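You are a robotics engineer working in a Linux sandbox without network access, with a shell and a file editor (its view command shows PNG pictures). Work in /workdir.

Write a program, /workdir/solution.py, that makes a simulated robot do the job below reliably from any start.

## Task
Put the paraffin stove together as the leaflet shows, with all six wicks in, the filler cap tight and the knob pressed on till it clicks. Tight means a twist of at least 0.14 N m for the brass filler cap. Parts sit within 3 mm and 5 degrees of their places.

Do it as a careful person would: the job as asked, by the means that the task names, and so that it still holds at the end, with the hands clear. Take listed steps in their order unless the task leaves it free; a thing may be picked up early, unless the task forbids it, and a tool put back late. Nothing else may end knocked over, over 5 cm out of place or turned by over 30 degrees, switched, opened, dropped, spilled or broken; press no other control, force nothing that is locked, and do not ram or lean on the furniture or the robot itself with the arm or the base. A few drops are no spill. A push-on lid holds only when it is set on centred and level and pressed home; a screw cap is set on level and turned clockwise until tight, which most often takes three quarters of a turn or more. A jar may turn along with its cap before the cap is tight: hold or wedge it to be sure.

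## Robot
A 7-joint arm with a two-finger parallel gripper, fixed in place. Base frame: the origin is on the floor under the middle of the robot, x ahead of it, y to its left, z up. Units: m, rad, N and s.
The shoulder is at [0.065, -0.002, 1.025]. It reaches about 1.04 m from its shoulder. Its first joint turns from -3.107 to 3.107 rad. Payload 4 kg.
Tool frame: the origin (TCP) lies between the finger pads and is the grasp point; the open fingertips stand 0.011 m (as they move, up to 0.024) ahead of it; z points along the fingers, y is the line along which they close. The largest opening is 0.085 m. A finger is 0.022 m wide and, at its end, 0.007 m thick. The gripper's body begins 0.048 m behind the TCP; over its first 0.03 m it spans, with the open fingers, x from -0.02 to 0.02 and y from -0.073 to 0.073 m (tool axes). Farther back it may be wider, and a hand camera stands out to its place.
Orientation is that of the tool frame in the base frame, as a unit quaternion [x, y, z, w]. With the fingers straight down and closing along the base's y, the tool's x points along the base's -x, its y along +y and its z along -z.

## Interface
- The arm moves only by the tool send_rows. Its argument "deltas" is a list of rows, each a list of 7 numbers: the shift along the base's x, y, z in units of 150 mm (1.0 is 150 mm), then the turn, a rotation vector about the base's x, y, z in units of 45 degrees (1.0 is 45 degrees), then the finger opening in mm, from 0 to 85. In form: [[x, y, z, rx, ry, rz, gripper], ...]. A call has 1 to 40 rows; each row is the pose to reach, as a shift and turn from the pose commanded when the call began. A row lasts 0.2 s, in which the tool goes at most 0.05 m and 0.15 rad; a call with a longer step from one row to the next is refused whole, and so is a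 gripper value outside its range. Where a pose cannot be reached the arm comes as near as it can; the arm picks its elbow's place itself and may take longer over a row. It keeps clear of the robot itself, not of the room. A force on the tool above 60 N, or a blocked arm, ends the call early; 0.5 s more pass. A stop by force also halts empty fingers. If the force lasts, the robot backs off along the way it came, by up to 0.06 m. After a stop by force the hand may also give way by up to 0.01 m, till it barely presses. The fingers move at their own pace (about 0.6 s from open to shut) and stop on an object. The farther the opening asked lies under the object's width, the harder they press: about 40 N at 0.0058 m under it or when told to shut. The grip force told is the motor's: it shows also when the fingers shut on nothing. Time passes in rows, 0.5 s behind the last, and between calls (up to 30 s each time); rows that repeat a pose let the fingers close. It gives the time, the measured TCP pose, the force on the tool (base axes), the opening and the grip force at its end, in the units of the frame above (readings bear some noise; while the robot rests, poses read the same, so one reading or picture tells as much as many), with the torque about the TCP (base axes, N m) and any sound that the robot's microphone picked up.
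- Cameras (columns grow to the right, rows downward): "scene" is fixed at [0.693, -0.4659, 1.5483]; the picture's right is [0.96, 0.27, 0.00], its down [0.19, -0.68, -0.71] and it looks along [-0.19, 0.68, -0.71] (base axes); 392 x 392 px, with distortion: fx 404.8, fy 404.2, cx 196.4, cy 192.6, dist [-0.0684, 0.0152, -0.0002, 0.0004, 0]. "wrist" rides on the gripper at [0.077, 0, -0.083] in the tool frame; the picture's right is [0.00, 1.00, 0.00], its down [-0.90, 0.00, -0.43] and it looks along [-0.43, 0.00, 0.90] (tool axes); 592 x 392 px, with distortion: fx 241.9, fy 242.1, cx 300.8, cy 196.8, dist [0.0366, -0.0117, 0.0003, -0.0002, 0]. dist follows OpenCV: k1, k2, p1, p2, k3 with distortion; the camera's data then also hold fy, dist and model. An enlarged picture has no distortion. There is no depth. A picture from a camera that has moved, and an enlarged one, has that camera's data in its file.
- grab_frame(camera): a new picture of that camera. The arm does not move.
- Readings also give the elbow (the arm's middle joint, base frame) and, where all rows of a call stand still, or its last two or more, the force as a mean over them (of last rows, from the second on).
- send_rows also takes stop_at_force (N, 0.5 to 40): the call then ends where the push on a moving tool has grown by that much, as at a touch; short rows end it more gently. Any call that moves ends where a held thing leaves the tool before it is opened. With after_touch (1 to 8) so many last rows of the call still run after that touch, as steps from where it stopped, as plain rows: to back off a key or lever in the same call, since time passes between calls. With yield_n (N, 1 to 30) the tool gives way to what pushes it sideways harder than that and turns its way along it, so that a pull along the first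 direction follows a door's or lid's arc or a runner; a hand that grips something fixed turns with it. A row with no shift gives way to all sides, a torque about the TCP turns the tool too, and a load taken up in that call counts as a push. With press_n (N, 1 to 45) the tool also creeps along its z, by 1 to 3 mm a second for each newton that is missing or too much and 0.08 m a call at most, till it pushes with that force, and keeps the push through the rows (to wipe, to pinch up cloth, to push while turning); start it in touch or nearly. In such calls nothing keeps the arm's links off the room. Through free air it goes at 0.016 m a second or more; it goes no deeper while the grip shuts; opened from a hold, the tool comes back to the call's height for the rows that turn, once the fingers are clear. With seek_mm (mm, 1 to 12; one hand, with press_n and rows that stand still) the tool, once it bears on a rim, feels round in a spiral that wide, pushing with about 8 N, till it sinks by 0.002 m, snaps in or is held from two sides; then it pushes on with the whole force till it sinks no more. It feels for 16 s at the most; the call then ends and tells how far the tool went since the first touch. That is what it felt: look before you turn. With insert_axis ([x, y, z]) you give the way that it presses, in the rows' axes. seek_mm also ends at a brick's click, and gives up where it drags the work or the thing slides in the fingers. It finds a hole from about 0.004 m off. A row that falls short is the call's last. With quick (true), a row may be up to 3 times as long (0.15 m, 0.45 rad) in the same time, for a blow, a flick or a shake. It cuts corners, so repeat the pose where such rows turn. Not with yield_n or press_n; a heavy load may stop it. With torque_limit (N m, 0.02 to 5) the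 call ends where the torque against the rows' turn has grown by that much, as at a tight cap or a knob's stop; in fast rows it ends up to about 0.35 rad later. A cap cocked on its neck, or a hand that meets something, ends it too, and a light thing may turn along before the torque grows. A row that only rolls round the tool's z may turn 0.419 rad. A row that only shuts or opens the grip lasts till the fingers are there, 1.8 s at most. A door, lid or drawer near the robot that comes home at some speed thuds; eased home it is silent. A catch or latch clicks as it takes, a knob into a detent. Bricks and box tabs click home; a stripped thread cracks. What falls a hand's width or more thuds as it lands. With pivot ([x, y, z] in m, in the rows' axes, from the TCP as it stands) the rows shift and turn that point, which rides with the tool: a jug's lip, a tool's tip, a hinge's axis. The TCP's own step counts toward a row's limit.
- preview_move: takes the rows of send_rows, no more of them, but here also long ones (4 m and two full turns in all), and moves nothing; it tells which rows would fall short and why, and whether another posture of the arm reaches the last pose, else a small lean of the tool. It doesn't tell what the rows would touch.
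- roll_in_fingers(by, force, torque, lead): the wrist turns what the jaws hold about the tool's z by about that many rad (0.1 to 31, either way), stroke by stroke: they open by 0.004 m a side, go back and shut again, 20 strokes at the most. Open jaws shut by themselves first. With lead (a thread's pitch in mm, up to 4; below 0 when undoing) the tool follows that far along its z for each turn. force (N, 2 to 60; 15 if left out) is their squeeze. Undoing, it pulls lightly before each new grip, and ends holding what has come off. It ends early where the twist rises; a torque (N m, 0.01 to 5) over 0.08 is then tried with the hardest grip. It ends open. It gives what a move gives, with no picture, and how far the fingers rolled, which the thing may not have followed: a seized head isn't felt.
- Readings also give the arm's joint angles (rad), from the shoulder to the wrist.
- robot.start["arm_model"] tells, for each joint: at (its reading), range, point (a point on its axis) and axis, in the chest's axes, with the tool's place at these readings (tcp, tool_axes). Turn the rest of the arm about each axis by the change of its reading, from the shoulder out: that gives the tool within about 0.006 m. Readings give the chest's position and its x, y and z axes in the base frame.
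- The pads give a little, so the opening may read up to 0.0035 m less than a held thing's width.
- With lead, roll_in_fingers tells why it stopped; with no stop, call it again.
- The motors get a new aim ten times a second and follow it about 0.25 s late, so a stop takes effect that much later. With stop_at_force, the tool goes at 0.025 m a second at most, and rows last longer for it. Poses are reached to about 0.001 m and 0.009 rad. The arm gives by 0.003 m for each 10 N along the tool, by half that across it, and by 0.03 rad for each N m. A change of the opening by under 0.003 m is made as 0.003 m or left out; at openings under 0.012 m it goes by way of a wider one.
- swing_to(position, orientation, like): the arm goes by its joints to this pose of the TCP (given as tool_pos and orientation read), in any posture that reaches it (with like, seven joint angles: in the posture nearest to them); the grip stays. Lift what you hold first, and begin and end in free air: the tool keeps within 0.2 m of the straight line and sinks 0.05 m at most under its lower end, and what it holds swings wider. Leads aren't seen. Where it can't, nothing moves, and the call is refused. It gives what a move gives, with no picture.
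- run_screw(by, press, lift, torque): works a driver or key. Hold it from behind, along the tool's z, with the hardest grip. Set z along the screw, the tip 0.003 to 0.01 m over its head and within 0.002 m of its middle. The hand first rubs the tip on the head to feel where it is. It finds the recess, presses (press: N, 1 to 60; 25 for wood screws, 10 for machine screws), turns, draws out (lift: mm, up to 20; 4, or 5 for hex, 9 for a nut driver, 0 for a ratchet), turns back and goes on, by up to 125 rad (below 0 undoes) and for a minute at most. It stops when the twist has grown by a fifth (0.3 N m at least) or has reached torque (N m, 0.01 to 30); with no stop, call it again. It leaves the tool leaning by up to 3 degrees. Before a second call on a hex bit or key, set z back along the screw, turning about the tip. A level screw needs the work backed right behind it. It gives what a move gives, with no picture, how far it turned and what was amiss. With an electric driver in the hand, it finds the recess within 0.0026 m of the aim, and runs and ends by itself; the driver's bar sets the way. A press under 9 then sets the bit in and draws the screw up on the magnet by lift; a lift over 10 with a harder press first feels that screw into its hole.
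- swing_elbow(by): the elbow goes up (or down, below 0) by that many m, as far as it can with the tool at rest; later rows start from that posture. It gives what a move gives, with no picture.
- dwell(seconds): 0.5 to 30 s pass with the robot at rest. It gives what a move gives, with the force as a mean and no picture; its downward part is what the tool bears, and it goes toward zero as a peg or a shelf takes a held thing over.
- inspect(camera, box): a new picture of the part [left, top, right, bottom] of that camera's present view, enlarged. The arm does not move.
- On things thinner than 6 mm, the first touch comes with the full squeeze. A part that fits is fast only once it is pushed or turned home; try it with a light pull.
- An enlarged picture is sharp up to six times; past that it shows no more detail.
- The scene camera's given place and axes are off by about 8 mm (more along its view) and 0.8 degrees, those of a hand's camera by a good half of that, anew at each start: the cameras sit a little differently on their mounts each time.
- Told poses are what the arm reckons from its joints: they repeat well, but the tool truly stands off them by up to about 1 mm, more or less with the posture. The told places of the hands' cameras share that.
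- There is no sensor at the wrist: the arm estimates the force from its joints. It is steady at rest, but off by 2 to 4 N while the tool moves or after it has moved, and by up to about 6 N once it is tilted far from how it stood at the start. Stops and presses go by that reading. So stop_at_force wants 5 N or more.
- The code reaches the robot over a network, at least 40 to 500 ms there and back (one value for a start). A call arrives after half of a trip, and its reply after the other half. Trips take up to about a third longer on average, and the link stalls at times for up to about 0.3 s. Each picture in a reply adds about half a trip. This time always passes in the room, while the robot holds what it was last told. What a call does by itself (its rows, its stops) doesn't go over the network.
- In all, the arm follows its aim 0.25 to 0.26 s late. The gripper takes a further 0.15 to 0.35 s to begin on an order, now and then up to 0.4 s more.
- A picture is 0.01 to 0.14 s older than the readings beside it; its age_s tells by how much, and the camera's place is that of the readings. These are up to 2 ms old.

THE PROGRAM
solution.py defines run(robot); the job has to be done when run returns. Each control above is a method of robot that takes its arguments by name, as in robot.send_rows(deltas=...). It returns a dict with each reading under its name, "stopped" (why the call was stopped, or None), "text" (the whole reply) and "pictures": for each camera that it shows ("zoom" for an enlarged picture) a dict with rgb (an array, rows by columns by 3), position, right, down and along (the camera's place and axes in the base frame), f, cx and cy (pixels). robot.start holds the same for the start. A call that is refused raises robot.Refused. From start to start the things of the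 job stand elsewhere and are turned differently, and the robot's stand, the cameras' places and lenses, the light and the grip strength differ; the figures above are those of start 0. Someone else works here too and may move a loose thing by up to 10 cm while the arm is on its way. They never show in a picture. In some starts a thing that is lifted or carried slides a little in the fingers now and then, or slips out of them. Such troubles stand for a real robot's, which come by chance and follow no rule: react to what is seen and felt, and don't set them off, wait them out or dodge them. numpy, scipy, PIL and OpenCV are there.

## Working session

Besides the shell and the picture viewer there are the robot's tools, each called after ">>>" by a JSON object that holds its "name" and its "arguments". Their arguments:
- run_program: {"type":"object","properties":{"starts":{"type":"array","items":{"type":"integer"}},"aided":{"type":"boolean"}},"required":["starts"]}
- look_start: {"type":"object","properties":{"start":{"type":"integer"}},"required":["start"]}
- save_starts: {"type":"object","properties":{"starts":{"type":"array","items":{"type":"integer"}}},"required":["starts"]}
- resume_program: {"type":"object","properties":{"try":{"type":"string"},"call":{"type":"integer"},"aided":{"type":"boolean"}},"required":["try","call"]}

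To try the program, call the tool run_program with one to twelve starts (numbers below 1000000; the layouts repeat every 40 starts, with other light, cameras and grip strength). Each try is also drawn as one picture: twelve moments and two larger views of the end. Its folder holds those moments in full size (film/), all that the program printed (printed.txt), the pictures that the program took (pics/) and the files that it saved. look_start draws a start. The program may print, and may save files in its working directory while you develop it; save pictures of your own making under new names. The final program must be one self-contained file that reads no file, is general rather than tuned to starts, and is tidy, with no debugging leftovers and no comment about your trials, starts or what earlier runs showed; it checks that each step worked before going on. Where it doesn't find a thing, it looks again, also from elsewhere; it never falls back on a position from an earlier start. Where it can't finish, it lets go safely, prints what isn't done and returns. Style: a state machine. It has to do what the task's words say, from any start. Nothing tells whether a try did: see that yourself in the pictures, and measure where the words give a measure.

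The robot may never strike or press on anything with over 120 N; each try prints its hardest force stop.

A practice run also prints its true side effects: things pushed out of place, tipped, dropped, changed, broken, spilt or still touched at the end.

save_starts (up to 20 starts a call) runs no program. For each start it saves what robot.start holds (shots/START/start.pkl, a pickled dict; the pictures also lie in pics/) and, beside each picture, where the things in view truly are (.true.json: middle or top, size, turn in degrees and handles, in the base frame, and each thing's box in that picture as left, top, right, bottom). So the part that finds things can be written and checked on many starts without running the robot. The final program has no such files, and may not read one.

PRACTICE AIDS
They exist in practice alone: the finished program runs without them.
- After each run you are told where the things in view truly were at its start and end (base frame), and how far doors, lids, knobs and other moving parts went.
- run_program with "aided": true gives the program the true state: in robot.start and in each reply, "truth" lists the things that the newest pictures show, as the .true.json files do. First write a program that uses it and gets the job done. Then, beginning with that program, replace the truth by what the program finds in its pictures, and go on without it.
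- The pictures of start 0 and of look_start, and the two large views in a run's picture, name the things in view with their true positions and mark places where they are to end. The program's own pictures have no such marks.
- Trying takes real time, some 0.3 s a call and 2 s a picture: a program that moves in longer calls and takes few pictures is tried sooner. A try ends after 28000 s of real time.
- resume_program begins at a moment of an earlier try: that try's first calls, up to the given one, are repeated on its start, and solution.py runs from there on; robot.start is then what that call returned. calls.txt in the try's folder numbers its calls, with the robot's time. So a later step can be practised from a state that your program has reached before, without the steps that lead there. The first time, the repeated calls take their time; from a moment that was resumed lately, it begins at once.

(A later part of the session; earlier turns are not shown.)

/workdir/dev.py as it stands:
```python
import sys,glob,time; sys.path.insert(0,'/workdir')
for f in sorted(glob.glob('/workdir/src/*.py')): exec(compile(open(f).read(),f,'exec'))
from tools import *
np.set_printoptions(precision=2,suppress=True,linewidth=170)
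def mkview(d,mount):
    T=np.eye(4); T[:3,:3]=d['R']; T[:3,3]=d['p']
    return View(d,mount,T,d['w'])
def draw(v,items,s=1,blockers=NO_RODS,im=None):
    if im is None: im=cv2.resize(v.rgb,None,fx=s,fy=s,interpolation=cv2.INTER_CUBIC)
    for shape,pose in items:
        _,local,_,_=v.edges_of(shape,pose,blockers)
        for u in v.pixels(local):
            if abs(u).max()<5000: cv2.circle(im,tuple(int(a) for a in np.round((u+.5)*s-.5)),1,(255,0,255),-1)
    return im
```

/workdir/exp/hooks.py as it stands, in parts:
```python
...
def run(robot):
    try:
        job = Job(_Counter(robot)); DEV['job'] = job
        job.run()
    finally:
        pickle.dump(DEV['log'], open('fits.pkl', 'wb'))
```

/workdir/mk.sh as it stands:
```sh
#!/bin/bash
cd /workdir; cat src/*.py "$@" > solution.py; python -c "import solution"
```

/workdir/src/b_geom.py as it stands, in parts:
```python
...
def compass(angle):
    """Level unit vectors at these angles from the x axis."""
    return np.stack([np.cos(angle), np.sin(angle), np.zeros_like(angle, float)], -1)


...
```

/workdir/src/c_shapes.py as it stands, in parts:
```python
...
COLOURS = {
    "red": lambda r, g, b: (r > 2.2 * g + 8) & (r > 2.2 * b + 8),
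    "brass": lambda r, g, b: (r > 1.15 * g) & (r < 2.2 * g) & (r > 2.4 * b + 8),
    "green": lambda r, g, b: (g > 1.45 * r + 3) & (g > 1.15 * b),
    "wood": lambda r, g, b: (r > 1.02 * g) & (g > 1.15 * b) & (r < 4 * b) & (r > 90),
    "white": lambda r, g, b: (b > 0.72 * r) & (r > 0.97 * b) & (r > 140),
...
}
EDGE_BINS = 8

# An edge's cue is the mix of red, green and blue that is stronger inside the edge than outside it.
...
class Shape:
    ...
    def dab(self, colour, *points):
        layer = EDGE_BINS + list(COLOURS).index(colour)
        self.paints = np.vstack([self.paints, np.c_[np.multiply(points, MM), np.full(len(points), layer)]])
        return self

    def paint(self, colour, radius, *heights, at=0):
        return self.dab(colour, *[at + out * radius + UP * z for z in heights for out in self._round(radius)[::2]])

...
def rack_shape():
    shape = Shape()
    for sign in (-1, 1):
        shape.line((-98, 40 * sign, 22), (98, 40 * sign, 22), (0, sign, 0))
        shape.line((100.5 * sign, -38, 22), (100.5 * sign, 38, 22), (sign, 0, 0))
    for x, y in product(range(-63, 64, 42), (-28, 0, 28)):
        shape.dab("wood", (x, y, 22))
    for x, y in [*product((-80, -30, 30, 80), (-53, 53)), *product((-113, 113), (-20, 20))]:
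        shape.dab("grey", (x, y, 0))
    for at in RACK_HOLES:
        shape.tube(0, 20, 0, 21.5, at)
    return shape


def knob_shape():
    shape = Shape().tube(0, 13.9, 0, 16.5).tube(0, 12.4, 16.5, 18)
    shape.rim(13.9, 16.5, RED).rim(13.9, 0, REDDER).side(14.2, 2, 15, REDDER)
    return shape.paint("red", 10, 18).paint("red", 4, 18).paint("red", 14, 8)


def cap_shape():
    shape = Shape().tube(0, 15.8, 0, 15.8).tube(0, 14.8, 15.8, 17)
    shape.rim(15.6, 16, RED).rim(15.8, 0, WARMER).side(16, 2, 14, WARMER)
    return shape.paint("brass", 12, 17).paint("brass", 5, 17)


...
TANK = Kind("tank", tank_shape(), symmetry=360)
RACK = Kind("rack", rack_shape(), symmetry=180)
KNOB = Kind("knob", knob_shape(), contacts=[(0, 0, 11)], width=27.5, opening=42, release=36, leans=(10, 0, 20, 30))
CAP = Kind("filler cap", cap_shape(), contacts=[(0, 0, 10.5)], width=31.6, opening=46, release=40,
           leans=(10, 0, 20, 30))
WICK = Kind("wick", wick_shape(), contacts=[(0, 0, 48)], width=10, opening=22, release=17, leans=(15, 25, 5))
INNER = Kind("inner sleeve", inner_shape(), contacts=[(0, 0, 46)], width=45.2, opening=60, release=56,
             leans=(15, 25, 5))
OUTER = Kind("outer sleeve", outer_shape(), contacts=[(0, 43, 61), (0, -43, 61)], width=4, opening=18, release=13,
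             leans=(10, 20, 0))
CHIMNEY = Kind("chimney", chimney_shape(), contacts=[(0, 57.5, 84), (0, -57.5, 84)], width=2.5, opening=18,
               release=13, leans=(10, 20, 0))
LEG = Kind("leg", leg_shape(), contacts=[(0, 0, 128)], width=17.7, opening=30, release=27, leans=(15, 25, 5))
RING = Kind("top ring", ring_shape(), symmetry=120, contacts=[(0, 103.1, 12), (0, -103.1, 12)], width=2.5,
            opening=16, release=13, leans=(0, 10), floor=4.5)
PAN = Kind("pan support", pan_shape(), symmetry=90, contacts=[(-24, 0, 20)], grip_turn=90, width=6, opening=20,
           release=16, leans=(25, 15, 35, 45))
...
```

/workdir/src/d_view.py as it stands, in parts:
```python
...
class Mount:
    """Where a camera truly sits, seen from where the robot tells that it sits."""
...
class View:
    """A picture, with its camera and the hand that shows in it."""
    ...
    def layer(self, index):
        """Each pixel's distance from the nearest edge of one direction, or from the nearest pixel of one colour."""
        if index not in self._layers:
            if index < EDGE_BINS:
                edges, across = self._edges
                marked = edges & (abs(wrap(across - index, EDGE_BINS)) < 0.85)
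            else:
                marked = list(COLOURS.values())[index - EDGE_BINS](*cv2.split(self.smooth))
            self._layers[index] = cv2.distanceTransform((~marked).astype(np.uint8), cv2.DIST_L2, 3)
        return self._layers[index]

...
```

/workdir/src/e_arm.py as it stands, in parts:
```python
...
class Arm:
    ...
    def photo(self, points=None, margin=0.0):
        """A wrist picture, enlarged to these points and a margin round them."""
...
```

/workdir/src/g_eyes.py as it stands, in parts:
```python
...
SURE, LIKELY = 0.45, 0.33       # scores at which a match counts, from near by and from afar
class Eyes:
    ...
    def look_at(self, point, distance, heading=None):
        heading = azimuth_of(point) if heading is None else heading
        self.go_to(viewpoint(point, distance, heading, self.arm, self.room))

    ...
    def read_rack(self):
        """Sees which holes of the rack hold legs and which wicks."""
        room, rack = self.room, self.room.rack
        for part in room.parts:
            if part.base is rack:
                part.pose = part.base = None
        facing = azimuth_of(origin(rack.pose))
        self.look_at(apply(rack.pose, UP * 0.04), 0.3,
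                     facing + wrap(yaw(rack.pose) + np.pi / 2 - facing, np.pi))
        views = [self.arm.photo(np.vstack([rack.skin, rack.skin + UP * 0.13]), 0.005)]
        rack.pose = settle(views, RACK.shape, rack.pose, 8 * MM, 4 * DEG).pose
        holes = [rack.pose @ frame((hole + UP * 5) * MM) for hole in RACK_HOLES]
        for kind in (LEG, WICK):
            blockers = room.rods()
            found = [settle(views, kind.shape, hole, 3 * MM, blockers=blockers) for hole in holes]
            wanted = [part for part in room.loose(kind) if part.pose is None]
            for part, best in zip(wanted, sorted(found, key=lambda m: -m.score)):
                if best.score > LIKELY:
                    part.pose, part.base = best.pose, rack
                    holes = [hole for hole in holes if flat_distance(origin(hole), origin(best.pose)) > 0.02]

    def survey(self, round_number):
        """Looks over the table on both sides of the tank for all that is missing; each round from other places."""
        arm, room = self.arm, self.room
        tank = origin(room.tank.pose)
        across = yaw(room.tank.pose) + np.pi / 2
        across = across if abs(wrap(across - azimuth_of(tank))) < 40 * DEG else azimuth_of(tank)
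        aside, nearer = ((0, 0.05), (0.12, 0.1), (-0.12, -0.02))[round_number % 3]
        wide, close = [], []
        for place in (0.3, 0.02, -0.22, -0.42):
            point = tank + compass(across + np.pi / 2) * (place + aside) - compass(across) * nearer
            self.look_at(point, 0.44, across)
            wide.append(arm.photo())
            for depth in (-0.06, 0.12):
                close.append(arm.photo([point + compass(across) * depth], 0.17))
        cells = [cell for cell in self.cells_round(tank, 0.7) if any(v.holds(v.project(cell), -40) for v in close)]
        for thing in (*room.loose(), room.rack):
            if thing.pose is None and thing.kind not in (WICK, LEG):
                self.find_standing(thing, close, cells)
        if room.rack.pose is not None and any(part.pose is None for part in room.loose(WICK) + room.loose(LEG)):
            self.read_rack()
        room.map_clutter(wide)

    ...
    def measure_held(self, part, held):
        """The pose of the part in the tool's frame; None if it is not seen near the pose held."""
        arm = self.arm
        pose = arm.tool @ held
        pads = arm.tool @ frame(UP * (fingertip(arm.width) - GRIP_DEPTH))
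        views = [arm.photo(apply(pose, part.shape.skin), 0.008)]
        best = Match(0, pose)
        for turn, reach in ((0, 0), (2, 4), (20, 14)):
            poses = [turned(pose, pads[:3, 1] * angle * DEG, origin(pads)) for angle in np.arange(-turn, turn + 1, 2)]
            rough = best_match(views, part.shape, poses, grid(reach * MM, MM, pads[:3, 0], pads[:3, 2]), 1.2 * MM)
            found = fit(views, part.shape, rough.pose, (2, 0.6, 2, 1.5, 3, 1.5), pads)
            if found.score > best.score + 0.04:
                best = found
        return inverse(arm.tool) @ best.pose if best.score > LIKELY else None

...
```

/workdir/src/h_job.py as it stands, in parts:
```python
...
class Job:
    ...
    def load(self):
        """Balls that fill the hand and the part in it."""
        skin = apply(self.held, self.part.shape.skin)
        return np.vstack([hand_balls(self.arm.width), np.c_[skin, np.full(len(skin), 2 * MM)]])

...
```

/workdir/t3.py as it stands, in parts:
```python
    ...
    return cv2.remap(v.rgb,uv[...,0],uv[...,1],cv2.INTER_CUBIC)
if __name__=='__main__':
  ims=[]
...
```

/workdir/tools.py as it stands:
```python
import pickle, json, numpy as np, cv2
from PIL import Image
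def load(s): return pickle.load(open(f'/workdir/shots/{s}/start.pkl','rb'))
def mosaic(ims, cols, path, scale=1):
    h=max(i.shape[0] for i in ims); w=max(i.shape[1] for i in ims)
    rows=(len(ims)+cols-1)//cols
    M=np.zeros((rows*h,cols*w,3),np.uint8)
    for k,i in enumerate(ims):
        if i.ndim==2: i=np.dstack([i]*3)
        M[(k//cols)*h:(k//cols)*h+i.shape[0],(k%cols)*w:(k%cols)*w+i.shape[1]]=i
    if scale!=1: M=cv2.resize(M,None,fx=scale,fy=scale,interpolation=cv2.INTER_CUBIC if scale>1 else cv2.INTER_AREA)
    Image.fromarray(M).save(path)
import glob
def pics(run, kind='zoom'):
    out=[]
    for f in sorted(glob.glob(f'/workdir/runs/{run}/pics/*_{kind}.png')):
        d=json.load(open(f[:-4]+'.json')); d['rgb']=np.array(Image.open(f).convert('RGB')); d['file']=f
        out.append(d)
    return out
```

View /workdir/runs/014_start9/film.png

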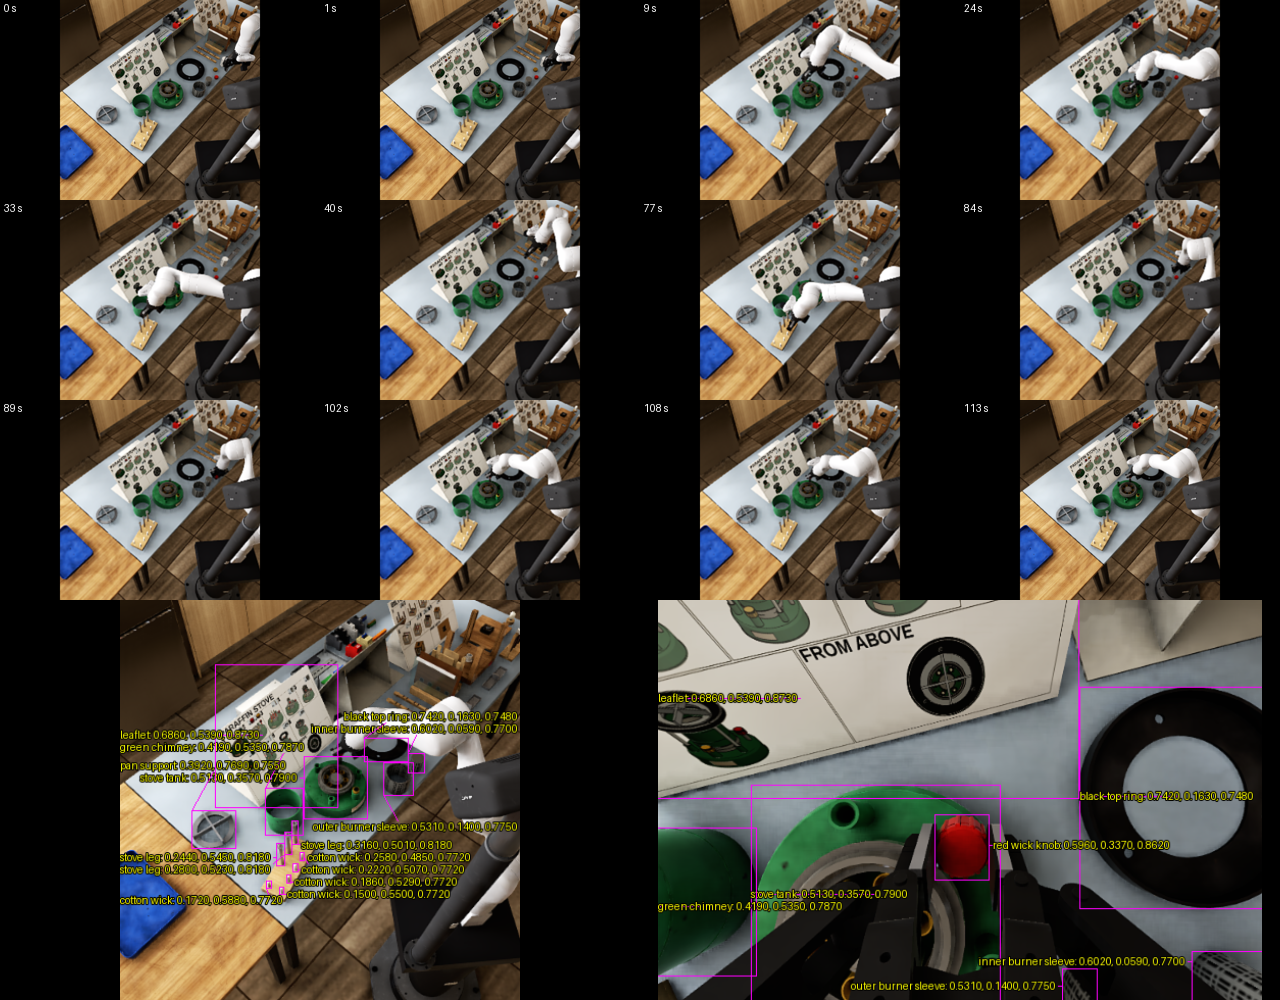

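```bash
cd /workdir && cat > show.py <<'EOF'
"""show.py run name [view numbers]: overlays logged fits"""
from dev import *
def shape_of(name):
    return {k.name:k.shape for k in (TANK,RACK,KNOB,CAP,WICK,INNER,OUTER,CHIMNEY,LEG,RING,PAN)}.get(name,TANK.shape)
class Run:
    def __init__(s,run):
        s.dir=glob.glob(f'/workdir/runs/{run}*')[0] if '_' not in run else f'/workdir/runs/{run}'
        s.files=sorted(glob.glob(s.dir+'/pics/*_zoom.png')); s.log=pickle.load(open(s.dir+'/fits.pkl','rb'))
        s.info={}
        for e in s.log:
            for n,t,w in e['views']: s.info[n]=(t,w)
        s.mount=Mount(); s.mount.offset=s.log[-1]['mount']
    def view(s,n):
        f=s.files[n]; d=json.load(open(f[:-4]+'.json')); d['rgb']=np.array(Image.open(f).convert('RGB'))
        t,w=s.info.get(n,(None,None))
        return View(d,s.mount,t,w)
    def fits(s,n,name=None): return [e for e in s.log if n in [v[0] for v in e['views']] and name in (None,e['name'])]
if __name__=='__main__':
    R=Run(sys.argv[1]); ims=[]
    for a in sys.argv[2:]:
        n,_,k=a.partition(':'); n=int(n); v=R.view(n); F=R.fits(n)
        if k=='-' or not F: ims.append(v.rgb.copy())
        else:
            F=[F[int(k)]] if k else [max(F,key=lambda e:e['score'])]
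            ims.append(draw(v,[(shape_of(e['name']),e['pose']) for e in F],blockers=F[0]['blockers']))
        cv2.putText(ims[-1],a,(5,20),0,.6,(255,255,0),2)
    mosaic(ims,2 if len(ims)<=4 else 3,'/workdir/tmp/show.png',1 if len(ims)<=4 else .8)
EOF
ls runs/014_start9 runs/014_start9/pics | head -30; python show.py 014 20:0 20:2 23:0 26:2
```

```text
runs/014_start9:
calls.txt
film
film.png
fits.pkl
pics
printed.txt
solution.py
state_0031.pkl

runs/014_start9/pics:
000_scene.json
000_scene.png
000_wrist.json
000_wrist.png
002_scene.json
002_scene.png
005_zoom.json
005_zoom.png
006_zoom.json
006_zoom.png
009_zoom.json
009_zoom.png
011_zoom.json
011_zoom.png
014_zoom.json
014_zoom.png
016_zoom.json
016_zoom.png
019_zoom.json
```

View /workdir/tmp/show.png

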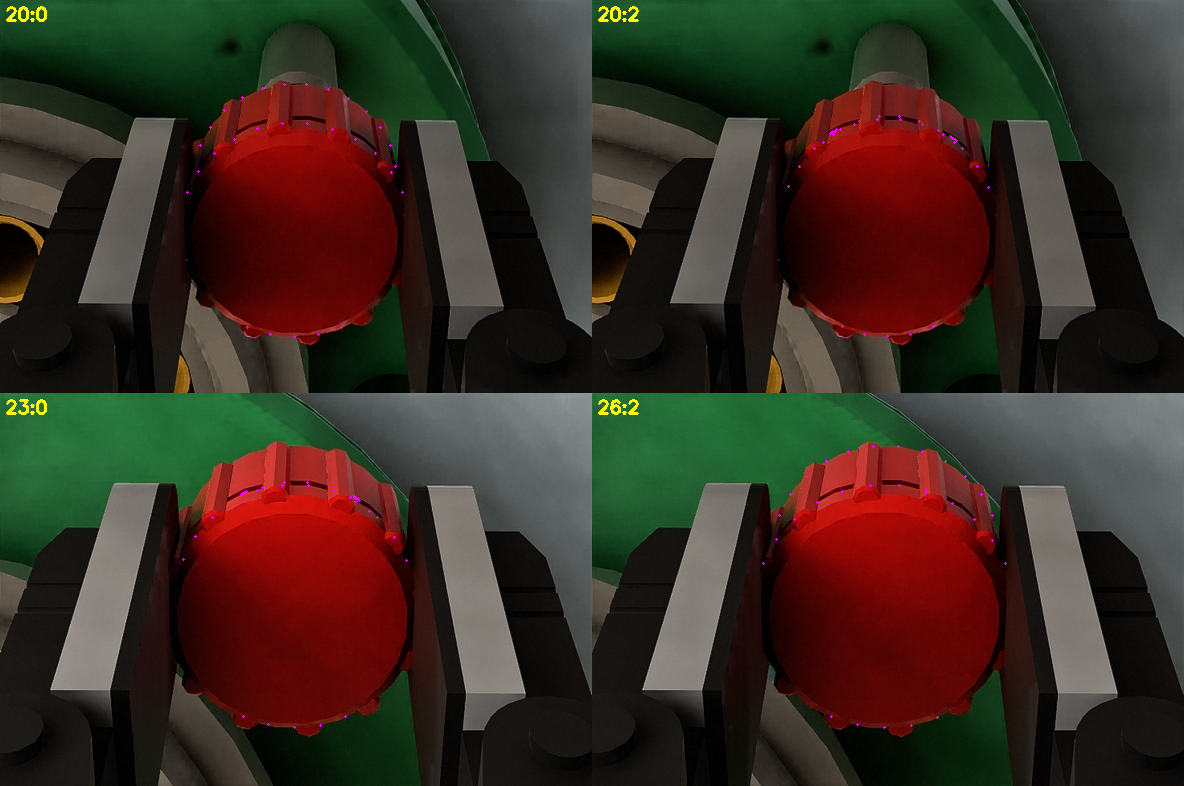

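```bash
cd /workdir && python show.py 014 6:- 7:- 8:- 9:- 12:- 15:- 18:2 21 22
```

```text
(no output)
```

View /workdir/tmp/show.png

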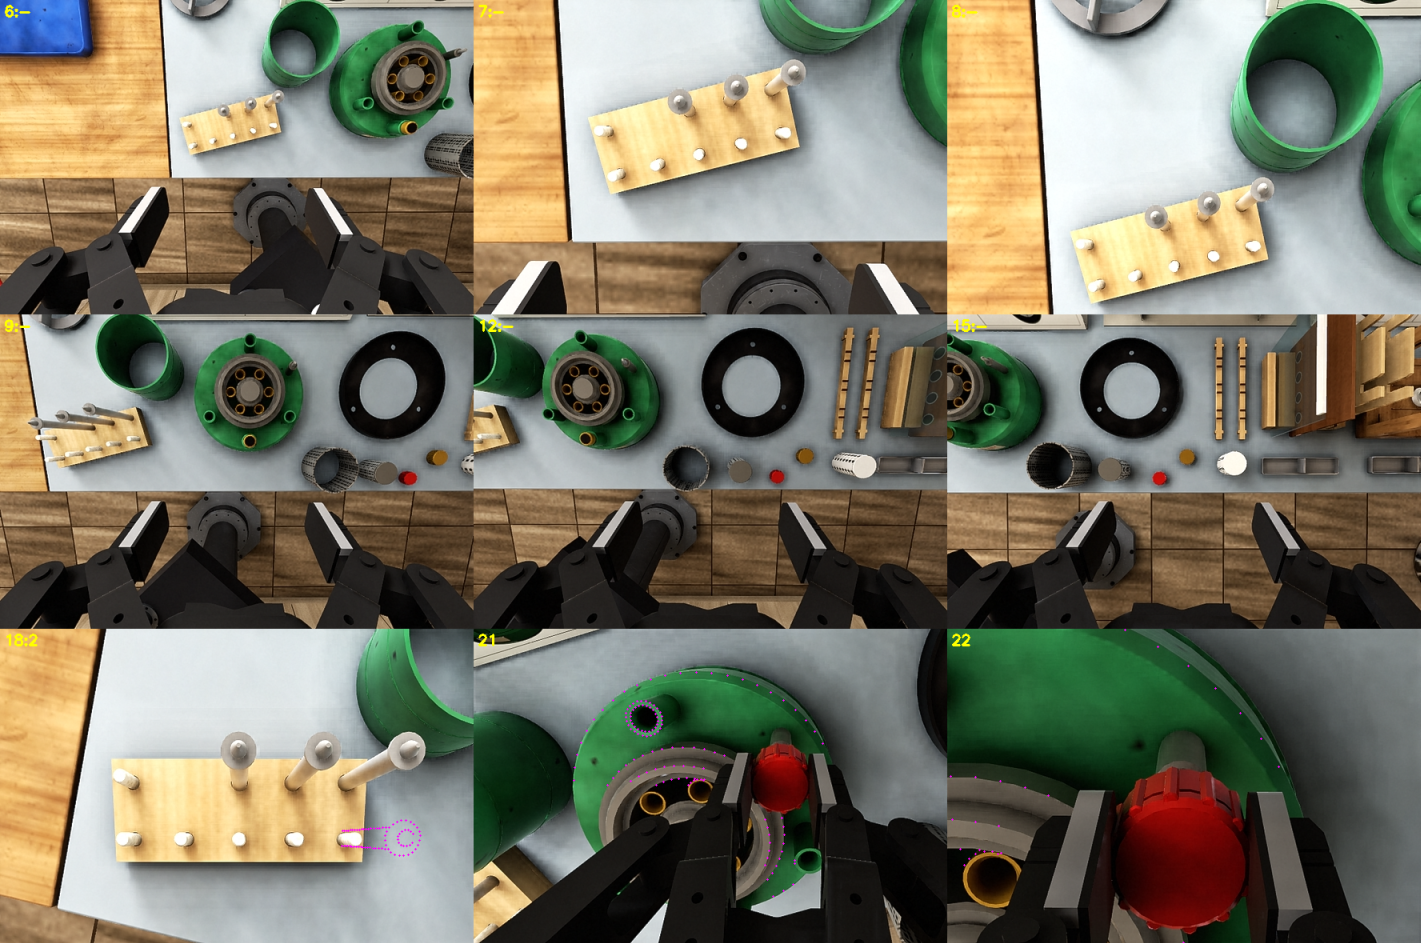

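```bash
cd /workdir && ls shots | tr '\n' ' ' && python - <<'EOF'
import json,glob,numpy as np,collections
D=collections.defaultdict(list)
for s in range(20):
    T={}
    for f in glob.glob(f'shots/{s}/pics/*.true.json'):
        j=json.load(open(f))
        L=j if isinstance(j,list) else j.get('things',j)
        for t in L:
            T[(t['name'],tuple(np.round(t.get('middle',t.get('top')),3)))]=t
    tank=[t for (n,_),t in T.items() if n=='stove tank']
    if not tank: print(s,'no tank'); continue
    c=np.array(tank[0]['middle']); y=np.radians([v for k,v in tank[0].items() if 'turn' in k][0])
    R=np.array([[np.cos(y),np.sin(y)],[-np.sin(y),np.cos(y)]])
    print(s,c[:2],round(np.degrees(y)),end=' | ')
    for (n,p),t in T.items():
        q=R@(np.array(p)[:2]-c[:2]); D[n].append([*q,np.hypot(p[0]-.065,p[1])])
print()
for n,v in D.items():
    v=np.array(v); print(n,len(v),v.min(0).round(2),v.max(0).round(2))
EOF
```

```text
0 1 10 11 12 13 14 15 16 17 18 19 2 3 4 5 6 7 8 9 Traceback (most recent call last):
  File "<stdin>", line 9, in <module>
    return _wrapfunc(a, 'round', decimals=decimals, out=out)
    return _wrapit(obj, method, *args, **kwds)
    result = getattr(arr, method)(*args, **kwds)
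TypeError: unsupported operand type(s) for *: 'NoneType' and 'float'
```

```bash
cd /workdir && head -c 700 shots/9/pics/000_scene.true.json; python - <<'EOF'
import json,glob,numpy as np,collections
D=collections.defaultdict(list)
for s in range(20):
    T={}
    for f in glob.glob(f'shots/{s}/pics/*.true.json'):
        j=json.load(open(f))
        L=j if isinstance(j,list) else j.get('things',j)
        for t in L:
            p=t.get('middle') or t.get('top')
            if p is None: continue
            T[(t['name'],tuple(np.round(p,3)))]=t
    tank=[t for (n,_),t in T.items() if n=='stove tank']
    if not tank: print(s,'no tank'); continue
    c=np.array(tank[0]['middle']); y=np.radians([v for k,v in tank[0].items() if 'turn' in k][0])
    R=np.array([[np.cos(y),np.sin(y)],[-np.sin(y),np.cos(y)]])
    print(s,c[:2],round(np.degrees(y)),end=' | ')
    for (n,p),t in T.items():
        q=R@(np.array(p)[:2]-c[:2]); D[n].append([*q,np.hypot(p[0]-.065,p[1])])
print()
for n,v in D.items():
    v=np.array(v); print(n,len(v),v.min(0).round(2),v.max(0).round(2))
EOF
```

```text
{"time_s": 0.0, "things": [{"name": "stove tank", "centre": [0.513, 0.357, 0.79], "size": [0.208, 0.208, 0.1], "yaw": -45.0, "tilt": 0, "foot_top_z": [0.74, 0.84], "box": [180, 153, 242, 214]}, {"name": "cotton wick", "centre": [0.15, 0.55, 0.772], "size": [0.01, 0.01, 0.054], "yaw": -31.0, "tilt": 0, "foot_top_z": [0.745, 0.799], "box": [156, 281, 160, 288]}, {"name": "cotton wick", "centre": [0.186, 0.529, 0.772], "size": [0.01, 0.01, 0.054], "yaw": -31.0, "tilt": 0, "foot_top_z": [0.745, 0.799], "box": [163, 269, 167, 277]}, {"name": "cotton wick", "centre": [0.222, 0.507, 0.772], "size": [0.01, 0.01, 0.054], "yaw": -31.0, "tilt": 0, "foot_top_z": [0.745, 0.799], "box": [169, 258, 174, 260 no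 tank
1 no tank
2 no tank
3 no tank
4 no tank
5 no tank
6 no tank
7 no tank
8 no tank
9 no tank
10 no tank
11 no tank
12 no tank
13 no tank
14 no tank
15 no tank
16 no tank
17 no tank
18 no tank
19 no tank
```

```bash
cd /workdir && python - <<'EOF'
import json,glob,numpy as np,collections
D=collections.defaultdict(list)
for s in range(20):
    T={}
    for f in glob.glob(f'shots/{s}/pics/*.true.json'):
        for t in json.load(open(f))['things']:
            T[(t['name'],tuple(np.round(t['centre'],3)))]=t
    tank=[t for (n,_),t in T.items() if n=='stove tank']
    if not tank: print(s,'no tank'); continue
    c=np.array(tank[0]['centre']); y=np.radians(tank[0]['yaw'])
    R=np.array([[np.cos(y),np.sin(y)],[-np.sin(y),np.cos(y)]])
    print(s,c[:2],round(np.degrees(y)),end=' | ')
    for (n,p),t in T.items():
        q=R@(np.array(p)[:2]-c[:2]); D[n].append([*q,np.hypot(p[0]-.065,p[1])])
print()
for n,v in D.items():
    v=np.array(v); print(n,len(v),v.min(0).round(2),v.max(0).round(2))
EOF
```

```text
0 [0.576 0.366] -48 | 1 [0.499 0.439] -46 | 2 [0.583 0.428] -45 | 3 [0.371 0.357] -45 | 4 [0.477 0.322] -45 | 5 [0.442 0.357] -45 | 6 [0.442 0.357] -45 | 7 [0.583 0.286] -45 | 8 [0.425 0.431] -43 | 9 [0.513 0.357] -45 | 10 [0.544 0.398] -44 | 11 [0.561 0.338] -45 | 12 [0.45  0.387] -47 | 13 [0.513 0.286] -45 | 14 [0.477 0.393] -45 | 15 [0.548 0.393] -45 | 16 [0.492 0.343] -45 | 17 [0.548 0.322] -45 | 18 [0.565 0.344] -47 | 19 [0.477 0.393] -45 | 
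stove tank 20 [0.   0.   0.47] [0.   0.   0.67]
cotton wick 117 [-0.4  -0.19  0.37] [-0.14 -0.04  0.67]
stove leg 60 [-0.32 -0.14  0.41] [-0.14 -0.04  0.63]
inner burner sleeve 20 [ 0.13 -0.18  0.41] [0.43 0.15 0.72]
outer burner sleeve 20 [ 0.14 -0.17  0.37] [ 0.21 -0.1   0.6 ]
green chimney 20 [-0.23 -0.    0.56] [-0.18  0.09  0.75]
black top ring 20 [0.27 0.01 0.56] [0.36 0.06 0.8 ]
pan support 20 [-0.45  0.    0.64] [-0.34  0.21  0.89]
brass filler cap 20 [ 0.14 -0.18  0.52] [0.45 0.05 0.73]
red wick knob 2 [ 0.34 -0.17  0.55] [ 0.36 -0.15  0.59]
```

```bash
cd /workdir && python - <<'EOF'
import re
def sub(f,a,b,n=1):
    s=open(f).read(); assert a in s,(f,a); open(f,'w').write(s.replace(a,b) if n==0 else s.replace(a,b,n))
sub('src/c_shapes.py','''}
EDGE_BINS = 8''','''}
COLOURS.update({"not " + name: lambda r, g, b, test=COLOURS[name]: ~test(r, g, b) for name in ("red", "brass", "wood")})
EDGE_BINS = 8''')
sub('src/c_shapes.py','shape.dab("grey", (x, y, 0))','shape.dab("not wood", (x, y, 0))')
sub('src/c_shapes.py','.paint("red", 14, 8)','.paint("red", 14, 8).paint("not red", 17, 0, -1)')
sub('src/c_shapes.py','.paint("brass", 5, 17)','.paint("brass", 5, 17).paint("not brass", 19, 0, -1)')
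sub('src/d_view.py','''self._layers[index] = cv2.distanceTransform((~marked).astype(np.uint8), cv2.DIST_L2, 3)''','''self._layers[index] = np.minimum(cv2.distanceTransform((~marked).astype(np.uint8), cv2.DIST_L2, 3), 999)''')
sub('src/g_eyes.py','''        aside, nearer = ((0, 0.05), (0.12, 0.1), (-0.12, -0.02))[round_number % 3]
        wide, close = [], []
        for place in (0.3, 0.02, -0.22, -0.42):
            point = tank + compass(across + np.pi / 2) * (place + aside) - compass(across) * nearer
            self.look_at(point, 0.44, across)
            wide.append(arm.photo())
            for depth in (-0.06, 0.12):''','''        shift = ((0, 0), (0.12, -0.08), (-0.12, 0.06))[round_number % 3]
        wide, close = [], []
        for aside, ahead in np.add([(0.33, 0.1), (0.1, 0.02), (-0.18, 0.07), (-0.4, 0.02)], shift):
            point = tank + compass(across + np.pi / 2) * aside + compass(across) * ahead
            self.look_at(point, 0.44, across)
            wide.append(arm.photo())
            for depth in (-0.12, 0.08):''')
sub('src/g_eyes.py','best.score + 0.04','best.score + 0.08')
sub('src/g_eyes.py','''                if best.score > LIKELY:
                    part.pose, part.base''','''                if best.score > 0.22:
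                    part.pose, part.base''')
EOF
cat > sub.py <<'EOF'
def sub(f,a,b,n=1):
    f=f if '/' in f else [x for x in __import__('glob').glob('/workdir/src/*.py') if x.split('/')[-1].startswith(f)][0]
    s=open(f).read(); assert a in s,(f,a); open(f,'w').write(s.replace(a,b) if n==0 else s.replace(a,b,n))
EOF
python - <<'EOF'
import sys; sys.path.insert(0,'/workdir')
from sub import sub
sub('/workdir/exp/hooks.py',"        job.run()\n","        job.run()\n        print('\\n'*1+'.'*1500+'END')\n")
EOF
./mk.sh exp/hooks.py
```

```text
(no output)
```

>>> {"name": "run_program", "arguments": {"starts": [9], "aided": true}}

```text
start 9: the program ran to its end; ended at 241 s after 119 calls; force stops 0; side effects: none; picture: runs/015_start9/film.png
truly, at the start (base frame, m): stove tank middle [0.513, 0.357, 0.79], turned -45.0 degrees; cotton wick middle [0.15, 0.55, 0.772], turned -31.0 degrees; cotton wick middle [0.186, 0.529, 0.772], turned -31.0 degrees; cotton wick middle [0.222, 0.507, 0.772], turned -31.0 degrees; cotton wick middle [0.258, 0.485, 0.772], turned -31.0 degrees; cotton wick middle [0.172, 0.588, 0.772], turned -31.0 degrees; stove leg middle [0.244, 0.545, 0.818], turned -31.0 degrees; stove leg middle [0.28, 0.523, 0.818], turned -31.0 degrees; stove leg middle [0.316, 0.501, 0.818], turned -31.0 degrees; inner burner sleeve middle [0.602, 0.059, 0.77], turned 116.0 degrees; outer burner sleeve middle [0.531, 0.14, 0.775], turned 48.0 degrees; green chimney middle [0.419, 0.535, 0.787], turned -45.0 degrees; black top ring middle [0.742, 0.163, 0.748], turned -45.0 degrees; pan support middle [0.392, 0.769, 0.755], turned 122.0 degrees; brass filler cap middle [0.725, -0.026, 0.748], turned -64.0 degrees; red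 wick knob middle [0.651, -0.017, 0.749], turned 7.0 degrees
truly, at the end (base frame, m): stove tank middle [0.513, 0.354, 0.79], turned -49.0 degrees; cotton wick middle [0.15, 0.55, 0.772], turned -31.0 degrees; cotton wick middle [0.186, 0.529, 0.772], turned -31.0 degrees; cotton wick middle [0.222, 0.507, 0.772], turned -31.0 degrees; cotton wick middle [0.258, 0.485, 0.772], turned -31.0 degrees; cotton wick middle [0.172, 0.588, 0.772], turned -31.0 degrees; stove leg middle [0.244, 0.545, 0.818], turned -31.0 degrees; stove leg middle [0.28, 0.523, 0.818], turned -31.0 degrees; stove leg middle [0.316, 0.501, 0.818], turned -31.0 degrees; inner burner sleeve middle [0.602, 0.059, 0.77], turned 116.0 degrees; outer burner sleeve middle [0.531, 0.14, 0.775], turned 48.0 degrees; green chimney middle [0.419, 0.535, 0.787], turned -45.0 degrees; black top ring middle [0.742, 0.163, 0.748], turned -45.0 degrees; pan support middle [0.392, 0.769, 0.755], turned 122.0 degrees; brass filler cap middle [0.45, 0.299, 0.837], turned -22.0 degrees; red wick knob middle [0.593, 0.326, 0.837], turned 33.0 degrees
re 0.03 (1016.0 -57.0 5.0) tilt 0.0 yaw 44.3
     fit leg v [61] score 0.03 (984.6 -26.7 5.0) tilt 0.0 yaw 44.3
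     fit leg v [61] score 0.07 (1046.3 -28.4 5.0) tilt 0.0 yaw 44.3
     fit leg v [61] score 0.12 (1015.3 9.8 5.0) tilt 0.0 yaw 44.3
     fit wick v [61] score 0.03 (931.9 -147.0 5.0) tilt 0.0 yaw 44.3
     fit wick v [61] score 0.00 (895.2 -114.1 5.0) tilt 0.0 yaw 44.3
     fit wick v [61] score 0.03 (962.1 -116.5 5.0) tilt 0.0 yaw 44.3
     fit wick v [61] score 0.00 (930.8 -79.1 5.0) tilt 0.0 yaw 44.3
     fit wick v [61] score 0.04 (992.3 -88.7 5.0) tilt 0.0 yaw 44.3
     fit wick v [61] score 0.00 (961.0 -56.3 5.0) tilt 0.0 yaw 44.3
     fit wick v [61] score 0.02 (1018.2 -58.1 5.0) tilt 0.0 yaw 44.3
     fit wick v [61] score 0.00 (989.0 -20.2 5.0) tilt 0.0 yaw 44.3
     fit wick v [61] score 0.08 (1051.4 -27.0 5.0) tilt 0.0 yaw 44.3
     fit wick v [61] score 0.01 (1021.4 1.8 5.0) tilt 0.0 yaw 44.3
>> choose_part wick t=240 cpu=37 call=119
choose_part: not found

............................................................................................................................................................................................................................................................................................................................................................................................................................................................................................................................................................................................................................................................................................................................................................................................................................................................................................................................................................................................................................................................................................................................................................................................................................................................................................................................................................................................................................................................................................................................................................END
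```

```bash
cd /workdir; sed -n '/>> choose_part/,$p' runs/015_start9/printed.txt | cut -c1-200 | sed 's/the force on the tool changed by as much as was asked; the commanded pose now lies on the row.s line, as far along as the tool got/TOUCH/' | head -150
```

```text
>> choose_part  t=74 cpu=31 call=31
>> approach knob t=74 cpu=31 call=31
     grip cost 0.06 rel 1 pitch 10 (652.0 -13.1 0.0) tilt 0.0 yaw 0.0
     fit knob v [19] score 0.71 (651.5 -15.6 -0.0) tilt 0.0 yaw 0.0
>> take_hold knob t=80 cpu=31 call=33
>> carry knob t=85 cpu=31 call=36
>> line_up knob t=91 cpu=32 call=38
>> measure_both knob t=91 cpu=32 call=38
     fit knob v [20] score 0.69 (594.5 334.7 113.8) tilt 2.5 yaw 29.5
     fit knob v [20] score 0.69 (594.6 334.7 113.4) tilt 0.6 yaw 29.5
     fit knob v [20] score 0.69 (594.6 334.7 113.4) tilt 0.6 yaw 29.5
     fit stove v [21, 22] score 0.66 (513.3 358.7 0.0) tilt 0.0 yaw -45.7
     fit tank v [21, 22] score 0.66 (513.3 358.7 0.0) tilt 0.0 yaw -45.7
>> measure_both knob t=93 cpu=32 call=42
     fit knob v [23] score 0.64 (593.9 336.0 104.0) tilt 0.5 yaw 29.5
     fit knob v [23] score 0.65 (593.6 335.9 102.8) tilt 1.5 yaw 29.6
     fit knob v [23] score 0.67 (593.9 336.0 103.1) tilt 3.6 yaw 29.6
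     fit stove v [24, 25] score 0.63 (513.4 359.0 0.0) tilt 0.0 yaw -45.6
     fit tank v [24, 25] score 0.63 (513.4 359.0 0.1) tilt 0.0 yaw -45.6
>> lower knob t=93 cpu=32 call=45
>> let_go knob t=96 cpu=32 call=46
>> check_seat knob t=99 cpu=32 call=48
     fit knob v [26] score 0.69 (594.6 336.4 90.5) tilt 0.6 yaw 29.5
>> press_knob knob t=99 cpu=33 call=49
     nudge [0. 0. 0.] F [ 3.2 -1.1 -0.3] z 873.5
   !! stopped in row 3: TOUCH | None | F [ 4.  -1.3  0.1] w 0.0 tcp [595.1 
     nudge [-0.4 -0.5 -4.9] F [ 4.2 -0.7  6. ] z 871.2
     nudge [-0.3 -0.3 -5. ] F [ 2.5 -1.6 12.5] z 871.1
     nudge [-0.8 -0.5 -4.7] F [ 2.  -1.3 17.8] z 871.0
   !! None | snap | F [ 0.1 -2.2 25.1] w 0.0 tcp [594.7 336.5 870.2] q [ 0.8  0.9  0.6  1.  -0.5  1.3 -0.2] []
     nudge [-1.  -0.5 -5.1] F [ 0.1 -2.2 25.1] z 870.2
>> choose_part knob t=111 cpu=33 call=58
>> approach filler cap t=111 cpu=33 call=58
     grip cost 0.80 rel 2 pitch 20 (725.9 -23.3 0.0) tilt 0.0 yaw 0.0
     fit filler cap v [27] score 0.70 (726.7 -24.8 0.0) tilt 0.0 yaw 0.0
>> take_hold filler cap t=115 cpu=33 call=60
>> carry filler cap t=120 cpu=33 call=63
>> line_up filler cap t=127 cpu=33 call=65
>> measure_both filler cap t=127 cpu=33 call=65
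     fit filler cap v [28] score 0.76 (454.0 300.7 115.5) tilt 1.1 yaw 44.3
     fit filler cap v [28] score 0.78 (454.1 300.9 116.6) tilt 1.7 yaw 44.3
     fit filler cap v [28] score 0.78 (454.1 300.9 116.6) tilt 1.7 yaw 44.3
     fit stove v [29, 30] score 0.81 (514.0 357.6 -0.0) tilt 0.0 yaw -45.6
     fit tank v [29, 30] score 0.81 (514.0 357.6 -0.0) tilt 0.0 yaw -45.6
>> measure_both filler cap t=129 cpu=33 call=69
     fit filler cap v [31] score 0.77 (454.1 298.1 104.0) tilt 0.7 yaw 44.4
     fit filler cap v [31] score 0.76 (454.5 298.9 107.8) tilt 0.4 yaw 44.4
     fit filler cap v [31] score 0.77 (451.6 296.5 98.9) tilt 6.1 yaw 44.3
     fit stove v [32, 33] score 0.80 (514.1 357.6 0.1) tilt 0.0 yaw -45.7
     fit tank v [32, 33] score 0.82 (514.1 357.6 0.1) tilt 0.0 yaw -45.7
>> lower filler cap t=129 cpu=34 call=72
   !! stopped in row 5: TOUCH | None | F [ 2.8 -1.4 -0.3] w 31.6 tcp [450.2
>> let_go filler cap t=131 cpu=34 call=73
>> check_seat filler cap t=134 cpu=34 call=75
     fit filler cap v [34] score 0.76 (454.7 299.9 95.2) tilt 1.3 yaw 44.3
>> tighten_cap filler cap t=134 cpu=34 call=76
     roll: ipper_width: 0.0467 | grasp_force: 0.1 | joint angles: [0.976, 0.67, 0.529, 1.646, -0.419, 0.937, -1.55] | elbow: [0.2131, 0.2152, 1.353] | chest position: [-0.0, -0.0002, 1.0247] | chest a
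   !! the twist at the wrist rose to the torque asked for | None | F [ 0.9  0.9 -0.6] w 46.7 tcp [450.2 299.7 854.5] q [ 1.   0.7  0.5  1.6 -0.4  0.9 -1.6] ['fingers rolled: 12.147', 'strokes: 6']
     fit filler cap v [35] score 0.84 (451.5 298.2 94.4) tilt 0.4 yaw 44.3
>> choose_part filler cap t=200 cpu=34 call=83
>> survey wick t=200 cpu=34 call=83
     fit rack v [48] score 0.20 (973.8 -75.9 -0.0) tilt 0.0 yaw 44.2
     fit leg v [48] score 0.01 (927.3 -147.3 5.0) tilt 0.0 yaw 44.2
     fit leg v [48] score 0.22 (896.4 -116.8 5.0) tilt 0.0 yaw 44.2
     fit leg v [48] score 0.02 (956.5 -118.0 5.0) tilt 0.0 yaw 44.2
     fit leg v [48] score 0.01 (931.0 -87.5 5.0) tilt 0.0 yaw 44.2
     fit leg v [48] score 0.02 (987.5 -87.8 5.0) tilt 0.0 yaw 44.2
     fit leg v [48] score 0.01 (957.2 -63.0 5.0) tilt 0.0 yaw 44.2
     fit leg v [48] score 0.03 (1016.2 -59.9 5.0) tilt 0.0 yaw 44.2
     fit leg v [48] score 0.01 (989.5 -27.8 5.0) tilt 0.0 yaw 44.2
     fit leg v [48] score 0.20 (1046.8 -30.4 5.0) tilt 0.0 yaw 44.2
     fit leg v [48] score 0.19 (1017.5 -1.1 5.0) tilt 0.0 yaw 44.2
     fit wick v [48] score 0.00 (930.1 -152.2 5.0) tilt 0.0 yaw 44.2
     fit wick v [48] score 0.01 (898.8 -119.1 5.0) tilt 0.0 yaw 44.2
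     fit wick v [48] score 0.00 (962.7 -120.9 5.0) tilt 0.0 yaw 44.2
     fit wick v [48] score 0.00 (930.8 -91.2 5.0) tilt 0.0 yaw 44.2
     fit wick v [48] score 0.00 (991.4 -93.3 5.0) tilt 0.0 yaw 44.2
     fit wick v [48] score 0.00 (956.9 -58.6 5.0) tilt 0.0 yaw 44.2
     fit wick v [48] score 0.00 (1022.3 -64.0 5.0) tilt 0.0 yaw 44.2
     fit wick v [48] score 0.00 (986.3 -32.4 5.0) tilt 0.0 yaw 44.2
     fit wick v [48] score 0.01 (1048.6 -29.3 5.0) tilt 0.0 yaw 44.2
     fit wick v [48] score 0.01 (1016.3 0.9 5.0) tilt 0.0 yaw 44.2
>> choose_part wick t=220 cpu=36 call=101
>> survey wick t=220 cpu=36 call=101
     fit rack v [61] score 0.38 (973.1 -68.8 -0.0) tilt 0.0 yaw 44.3
     fit leg v [61] score 0.01 (925.8 -143.8 5.0) tilt 0.0 yaw 44.3
     fit leg v [61] score 0.18 (894.7 -114.5 5.0) tilt 0.0 yaw 44.3
     fit leg v [61] score 0.00 (957.7 -113.2 5.0) tilt 0.0 yaw 44.3
     fit leg v [61] score 0.02 (930.0 -80.4 5.0) tilt 0.0 yaw 44.3
     fit leg v [61] score 0.03 (988.8 -87.1 5.0) tilt 0.0 yaw 44.3
     fit leg v [61] score 0.03 (955.5 -55.1 5.0) tilt 0.0 yaw 44.3
     fit leg v [61] score 0.03 (1016.0 -57.0 5.0) tilt 0.0 yaw 44.3
     fit leg v [61] score 0.03 (984.6 -26.7 5.0) tilt 0.0 yaw 44.3
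     fit leg v [61] score 0.07 (1046.3 -28.4 5.0) tilt 0.0 yaw 44.3
     fit leg v [61] score 0.12 (1015.3 9.8 5.0) tilt 0.0 yaw 44.3
     fit wick v [61] score 0.03 (931.9 -147.0 5.0) tilt 0.0 yaw 44.3
     fit wick v [61] score 0.00 (895.2 -114.1 5.0) tilt 0.0 yaw 44.3
     fit wick v [61] score 0.03 (962.1 -116.5 5.0) tilt 0.0 yaw 44.3
     fit wick v [61] score 0.00 (930.8 -79.1 5.0) tilt 0.0 yaw 44.3
     fit wick v [61] score 0.04 (992.3 -88.7 5.0) tilt 0.0 yaw 44.3
     fit wick v [61] score 0.00 (961.0 -56.3 5.0) tilt 0.0 yaw 44.3
     fit wick v [61] score 0.02 (1018.2 -58.1 5.0) tilt 0.0 yaw 44.3
     fit wick v [61] score 0.00 (989.0 -20.2 5.0) tilt 0.0 yaw 44.3
     fit wick v [61] score 0.08 (1051.4 -27.0 5.0) tilt 0.0 yaw 44.3
     fit wick v [61] score 0.01 (1021.4 1.8 5.0) tilt 0.0 yaw 44.3
>> choose_part wick t=240 cpu=37 call=119
choose_part: not found

........................................................................................................................................................................................................
```

```bash
cd /workdir && grep -n "fit" runs/015_start9/printed.txt | sed -n '7,34p' | cut -c1-120; python show.py 015 6:- 7:- 8:- 9:- 10:- 11:- 12:- 15:- 17:-
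```

```text
9:     fit knob v 7..17 score 0.63 (652.0 -13.1 -0.0) tilt 0.0 yaw 0.0
10:     fit knob v 7..17 score 0.36 (669.5 -200.4 0.0) tilt 0.0 yaw 0.0
11:     fit knob v 7..17 score 0.20 (457.2 273.2 0.0) tilt 0.0 yaw 0.0
12:     fit filler cap v 7..17 score 0.61 (725.9 -23.3 0.0) tilt 0.0 yaw 0.0
13:     fit filler cap v 7..17 score 0.26 (457.7 271.2 0.0) tilt 0.0 yaw 0.0
14:     fit filler cap v 7..17 score 0.35 (667.0 591.7 -0.0) tilt 0.0 yaw 0.0
15:     fit inner sleeve v 7..17 score 0.53 (602.0 62.5 0.0) tilt 0.0 yaw 0.0
16:     fit inner sleeve v 7..17 score 0.33 (485.7 119.2 0.0) tilt 0.0 yaw 0.0
17:     fit inner sleeve v 7..17 score 0.28 (850.7 -169.4 -0.0) tilt 0.0 yaw 0.0
18:     fit outer sleeve v 7..17 score 0.56 (531.3 142.4 0.0) tilt 0.0 yaw 0.0
19:     fit outer sleeve v 7..17 score 0.29 (517.2 355.9 -0.0) tilt 0.0 yaw 0.0
20:     fit outer sleeve v 7..17 score 0.32 (385.1 750.2 -0.0) tilt 0.0 yaw 0.0
21:     fit chimney v 7..17 score 0.56 (420.7 537.0 -0.0) tilt 0.0 yaw 0.0
22:     fit chimney v 7..17 score 0.13 (528.3 351.4 -0.0) tilt 0.0 yaw 0.0
23:     fit chimney v 7..17 score 0.11 (672.0 647.1 0.0) tilt 0.0 yaw 0.0
24:     fit top ring v 7..17 score 0.58 (742.4 163.2 -0.0) tilt 0.0 yaw 74.4
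25:     fit top ring v 7..17 score 0.47 (742.4 163.2 -0.0) tilt 0.0 yaw 16.2
26:     fit top ring v 7..17 score 0.48 (742.4 163.2 -0.0) tilt 0.0 yaw 6.0
27:     fit pan support v 7..17 score 0.77 (394.5 770.7 0.0) tilt 0.0 yaw 31.5
28:     fit pan support v 7..17 score 0.61 (394.6 770.7 0.0) tilt 0.0 yaw 33.6
29:     fit pan support v 7..17 score 0.59 (394.5 770.7 0.0) tilt 0.0 yaw 26.0
30:     fit rack v 7..17 score 0.45 (234.2 530.2 0.0) tilt 0.0 yaw 148.3
31:     fit rack v 7..17 score 0.58 (973.2 -72.2 -0.0) tilt 0.0 yaw 44.1
32:     fit rack v 7..17 score 0.56 (153.0 782.4 0.0) tilt 0.0 yaw 134.4
33:     fit rack v [18] score 0.22 (975.6 -74.9 -0.0) tilt 0.0 yaw 44.3
34:     fit leg v [18] score 0.01 (929.5 -146.7 5.0) tilt 0.0 yaw 44.3
35:     fit leg v [18] score 0.24 (898.1 -121.3 5.0) tilt 0.0 yaw 44.3
36:     fit leg v [18] score 0.02 (958.7 -117.1 5.0) tilt 0.0 yaw 44.3
```

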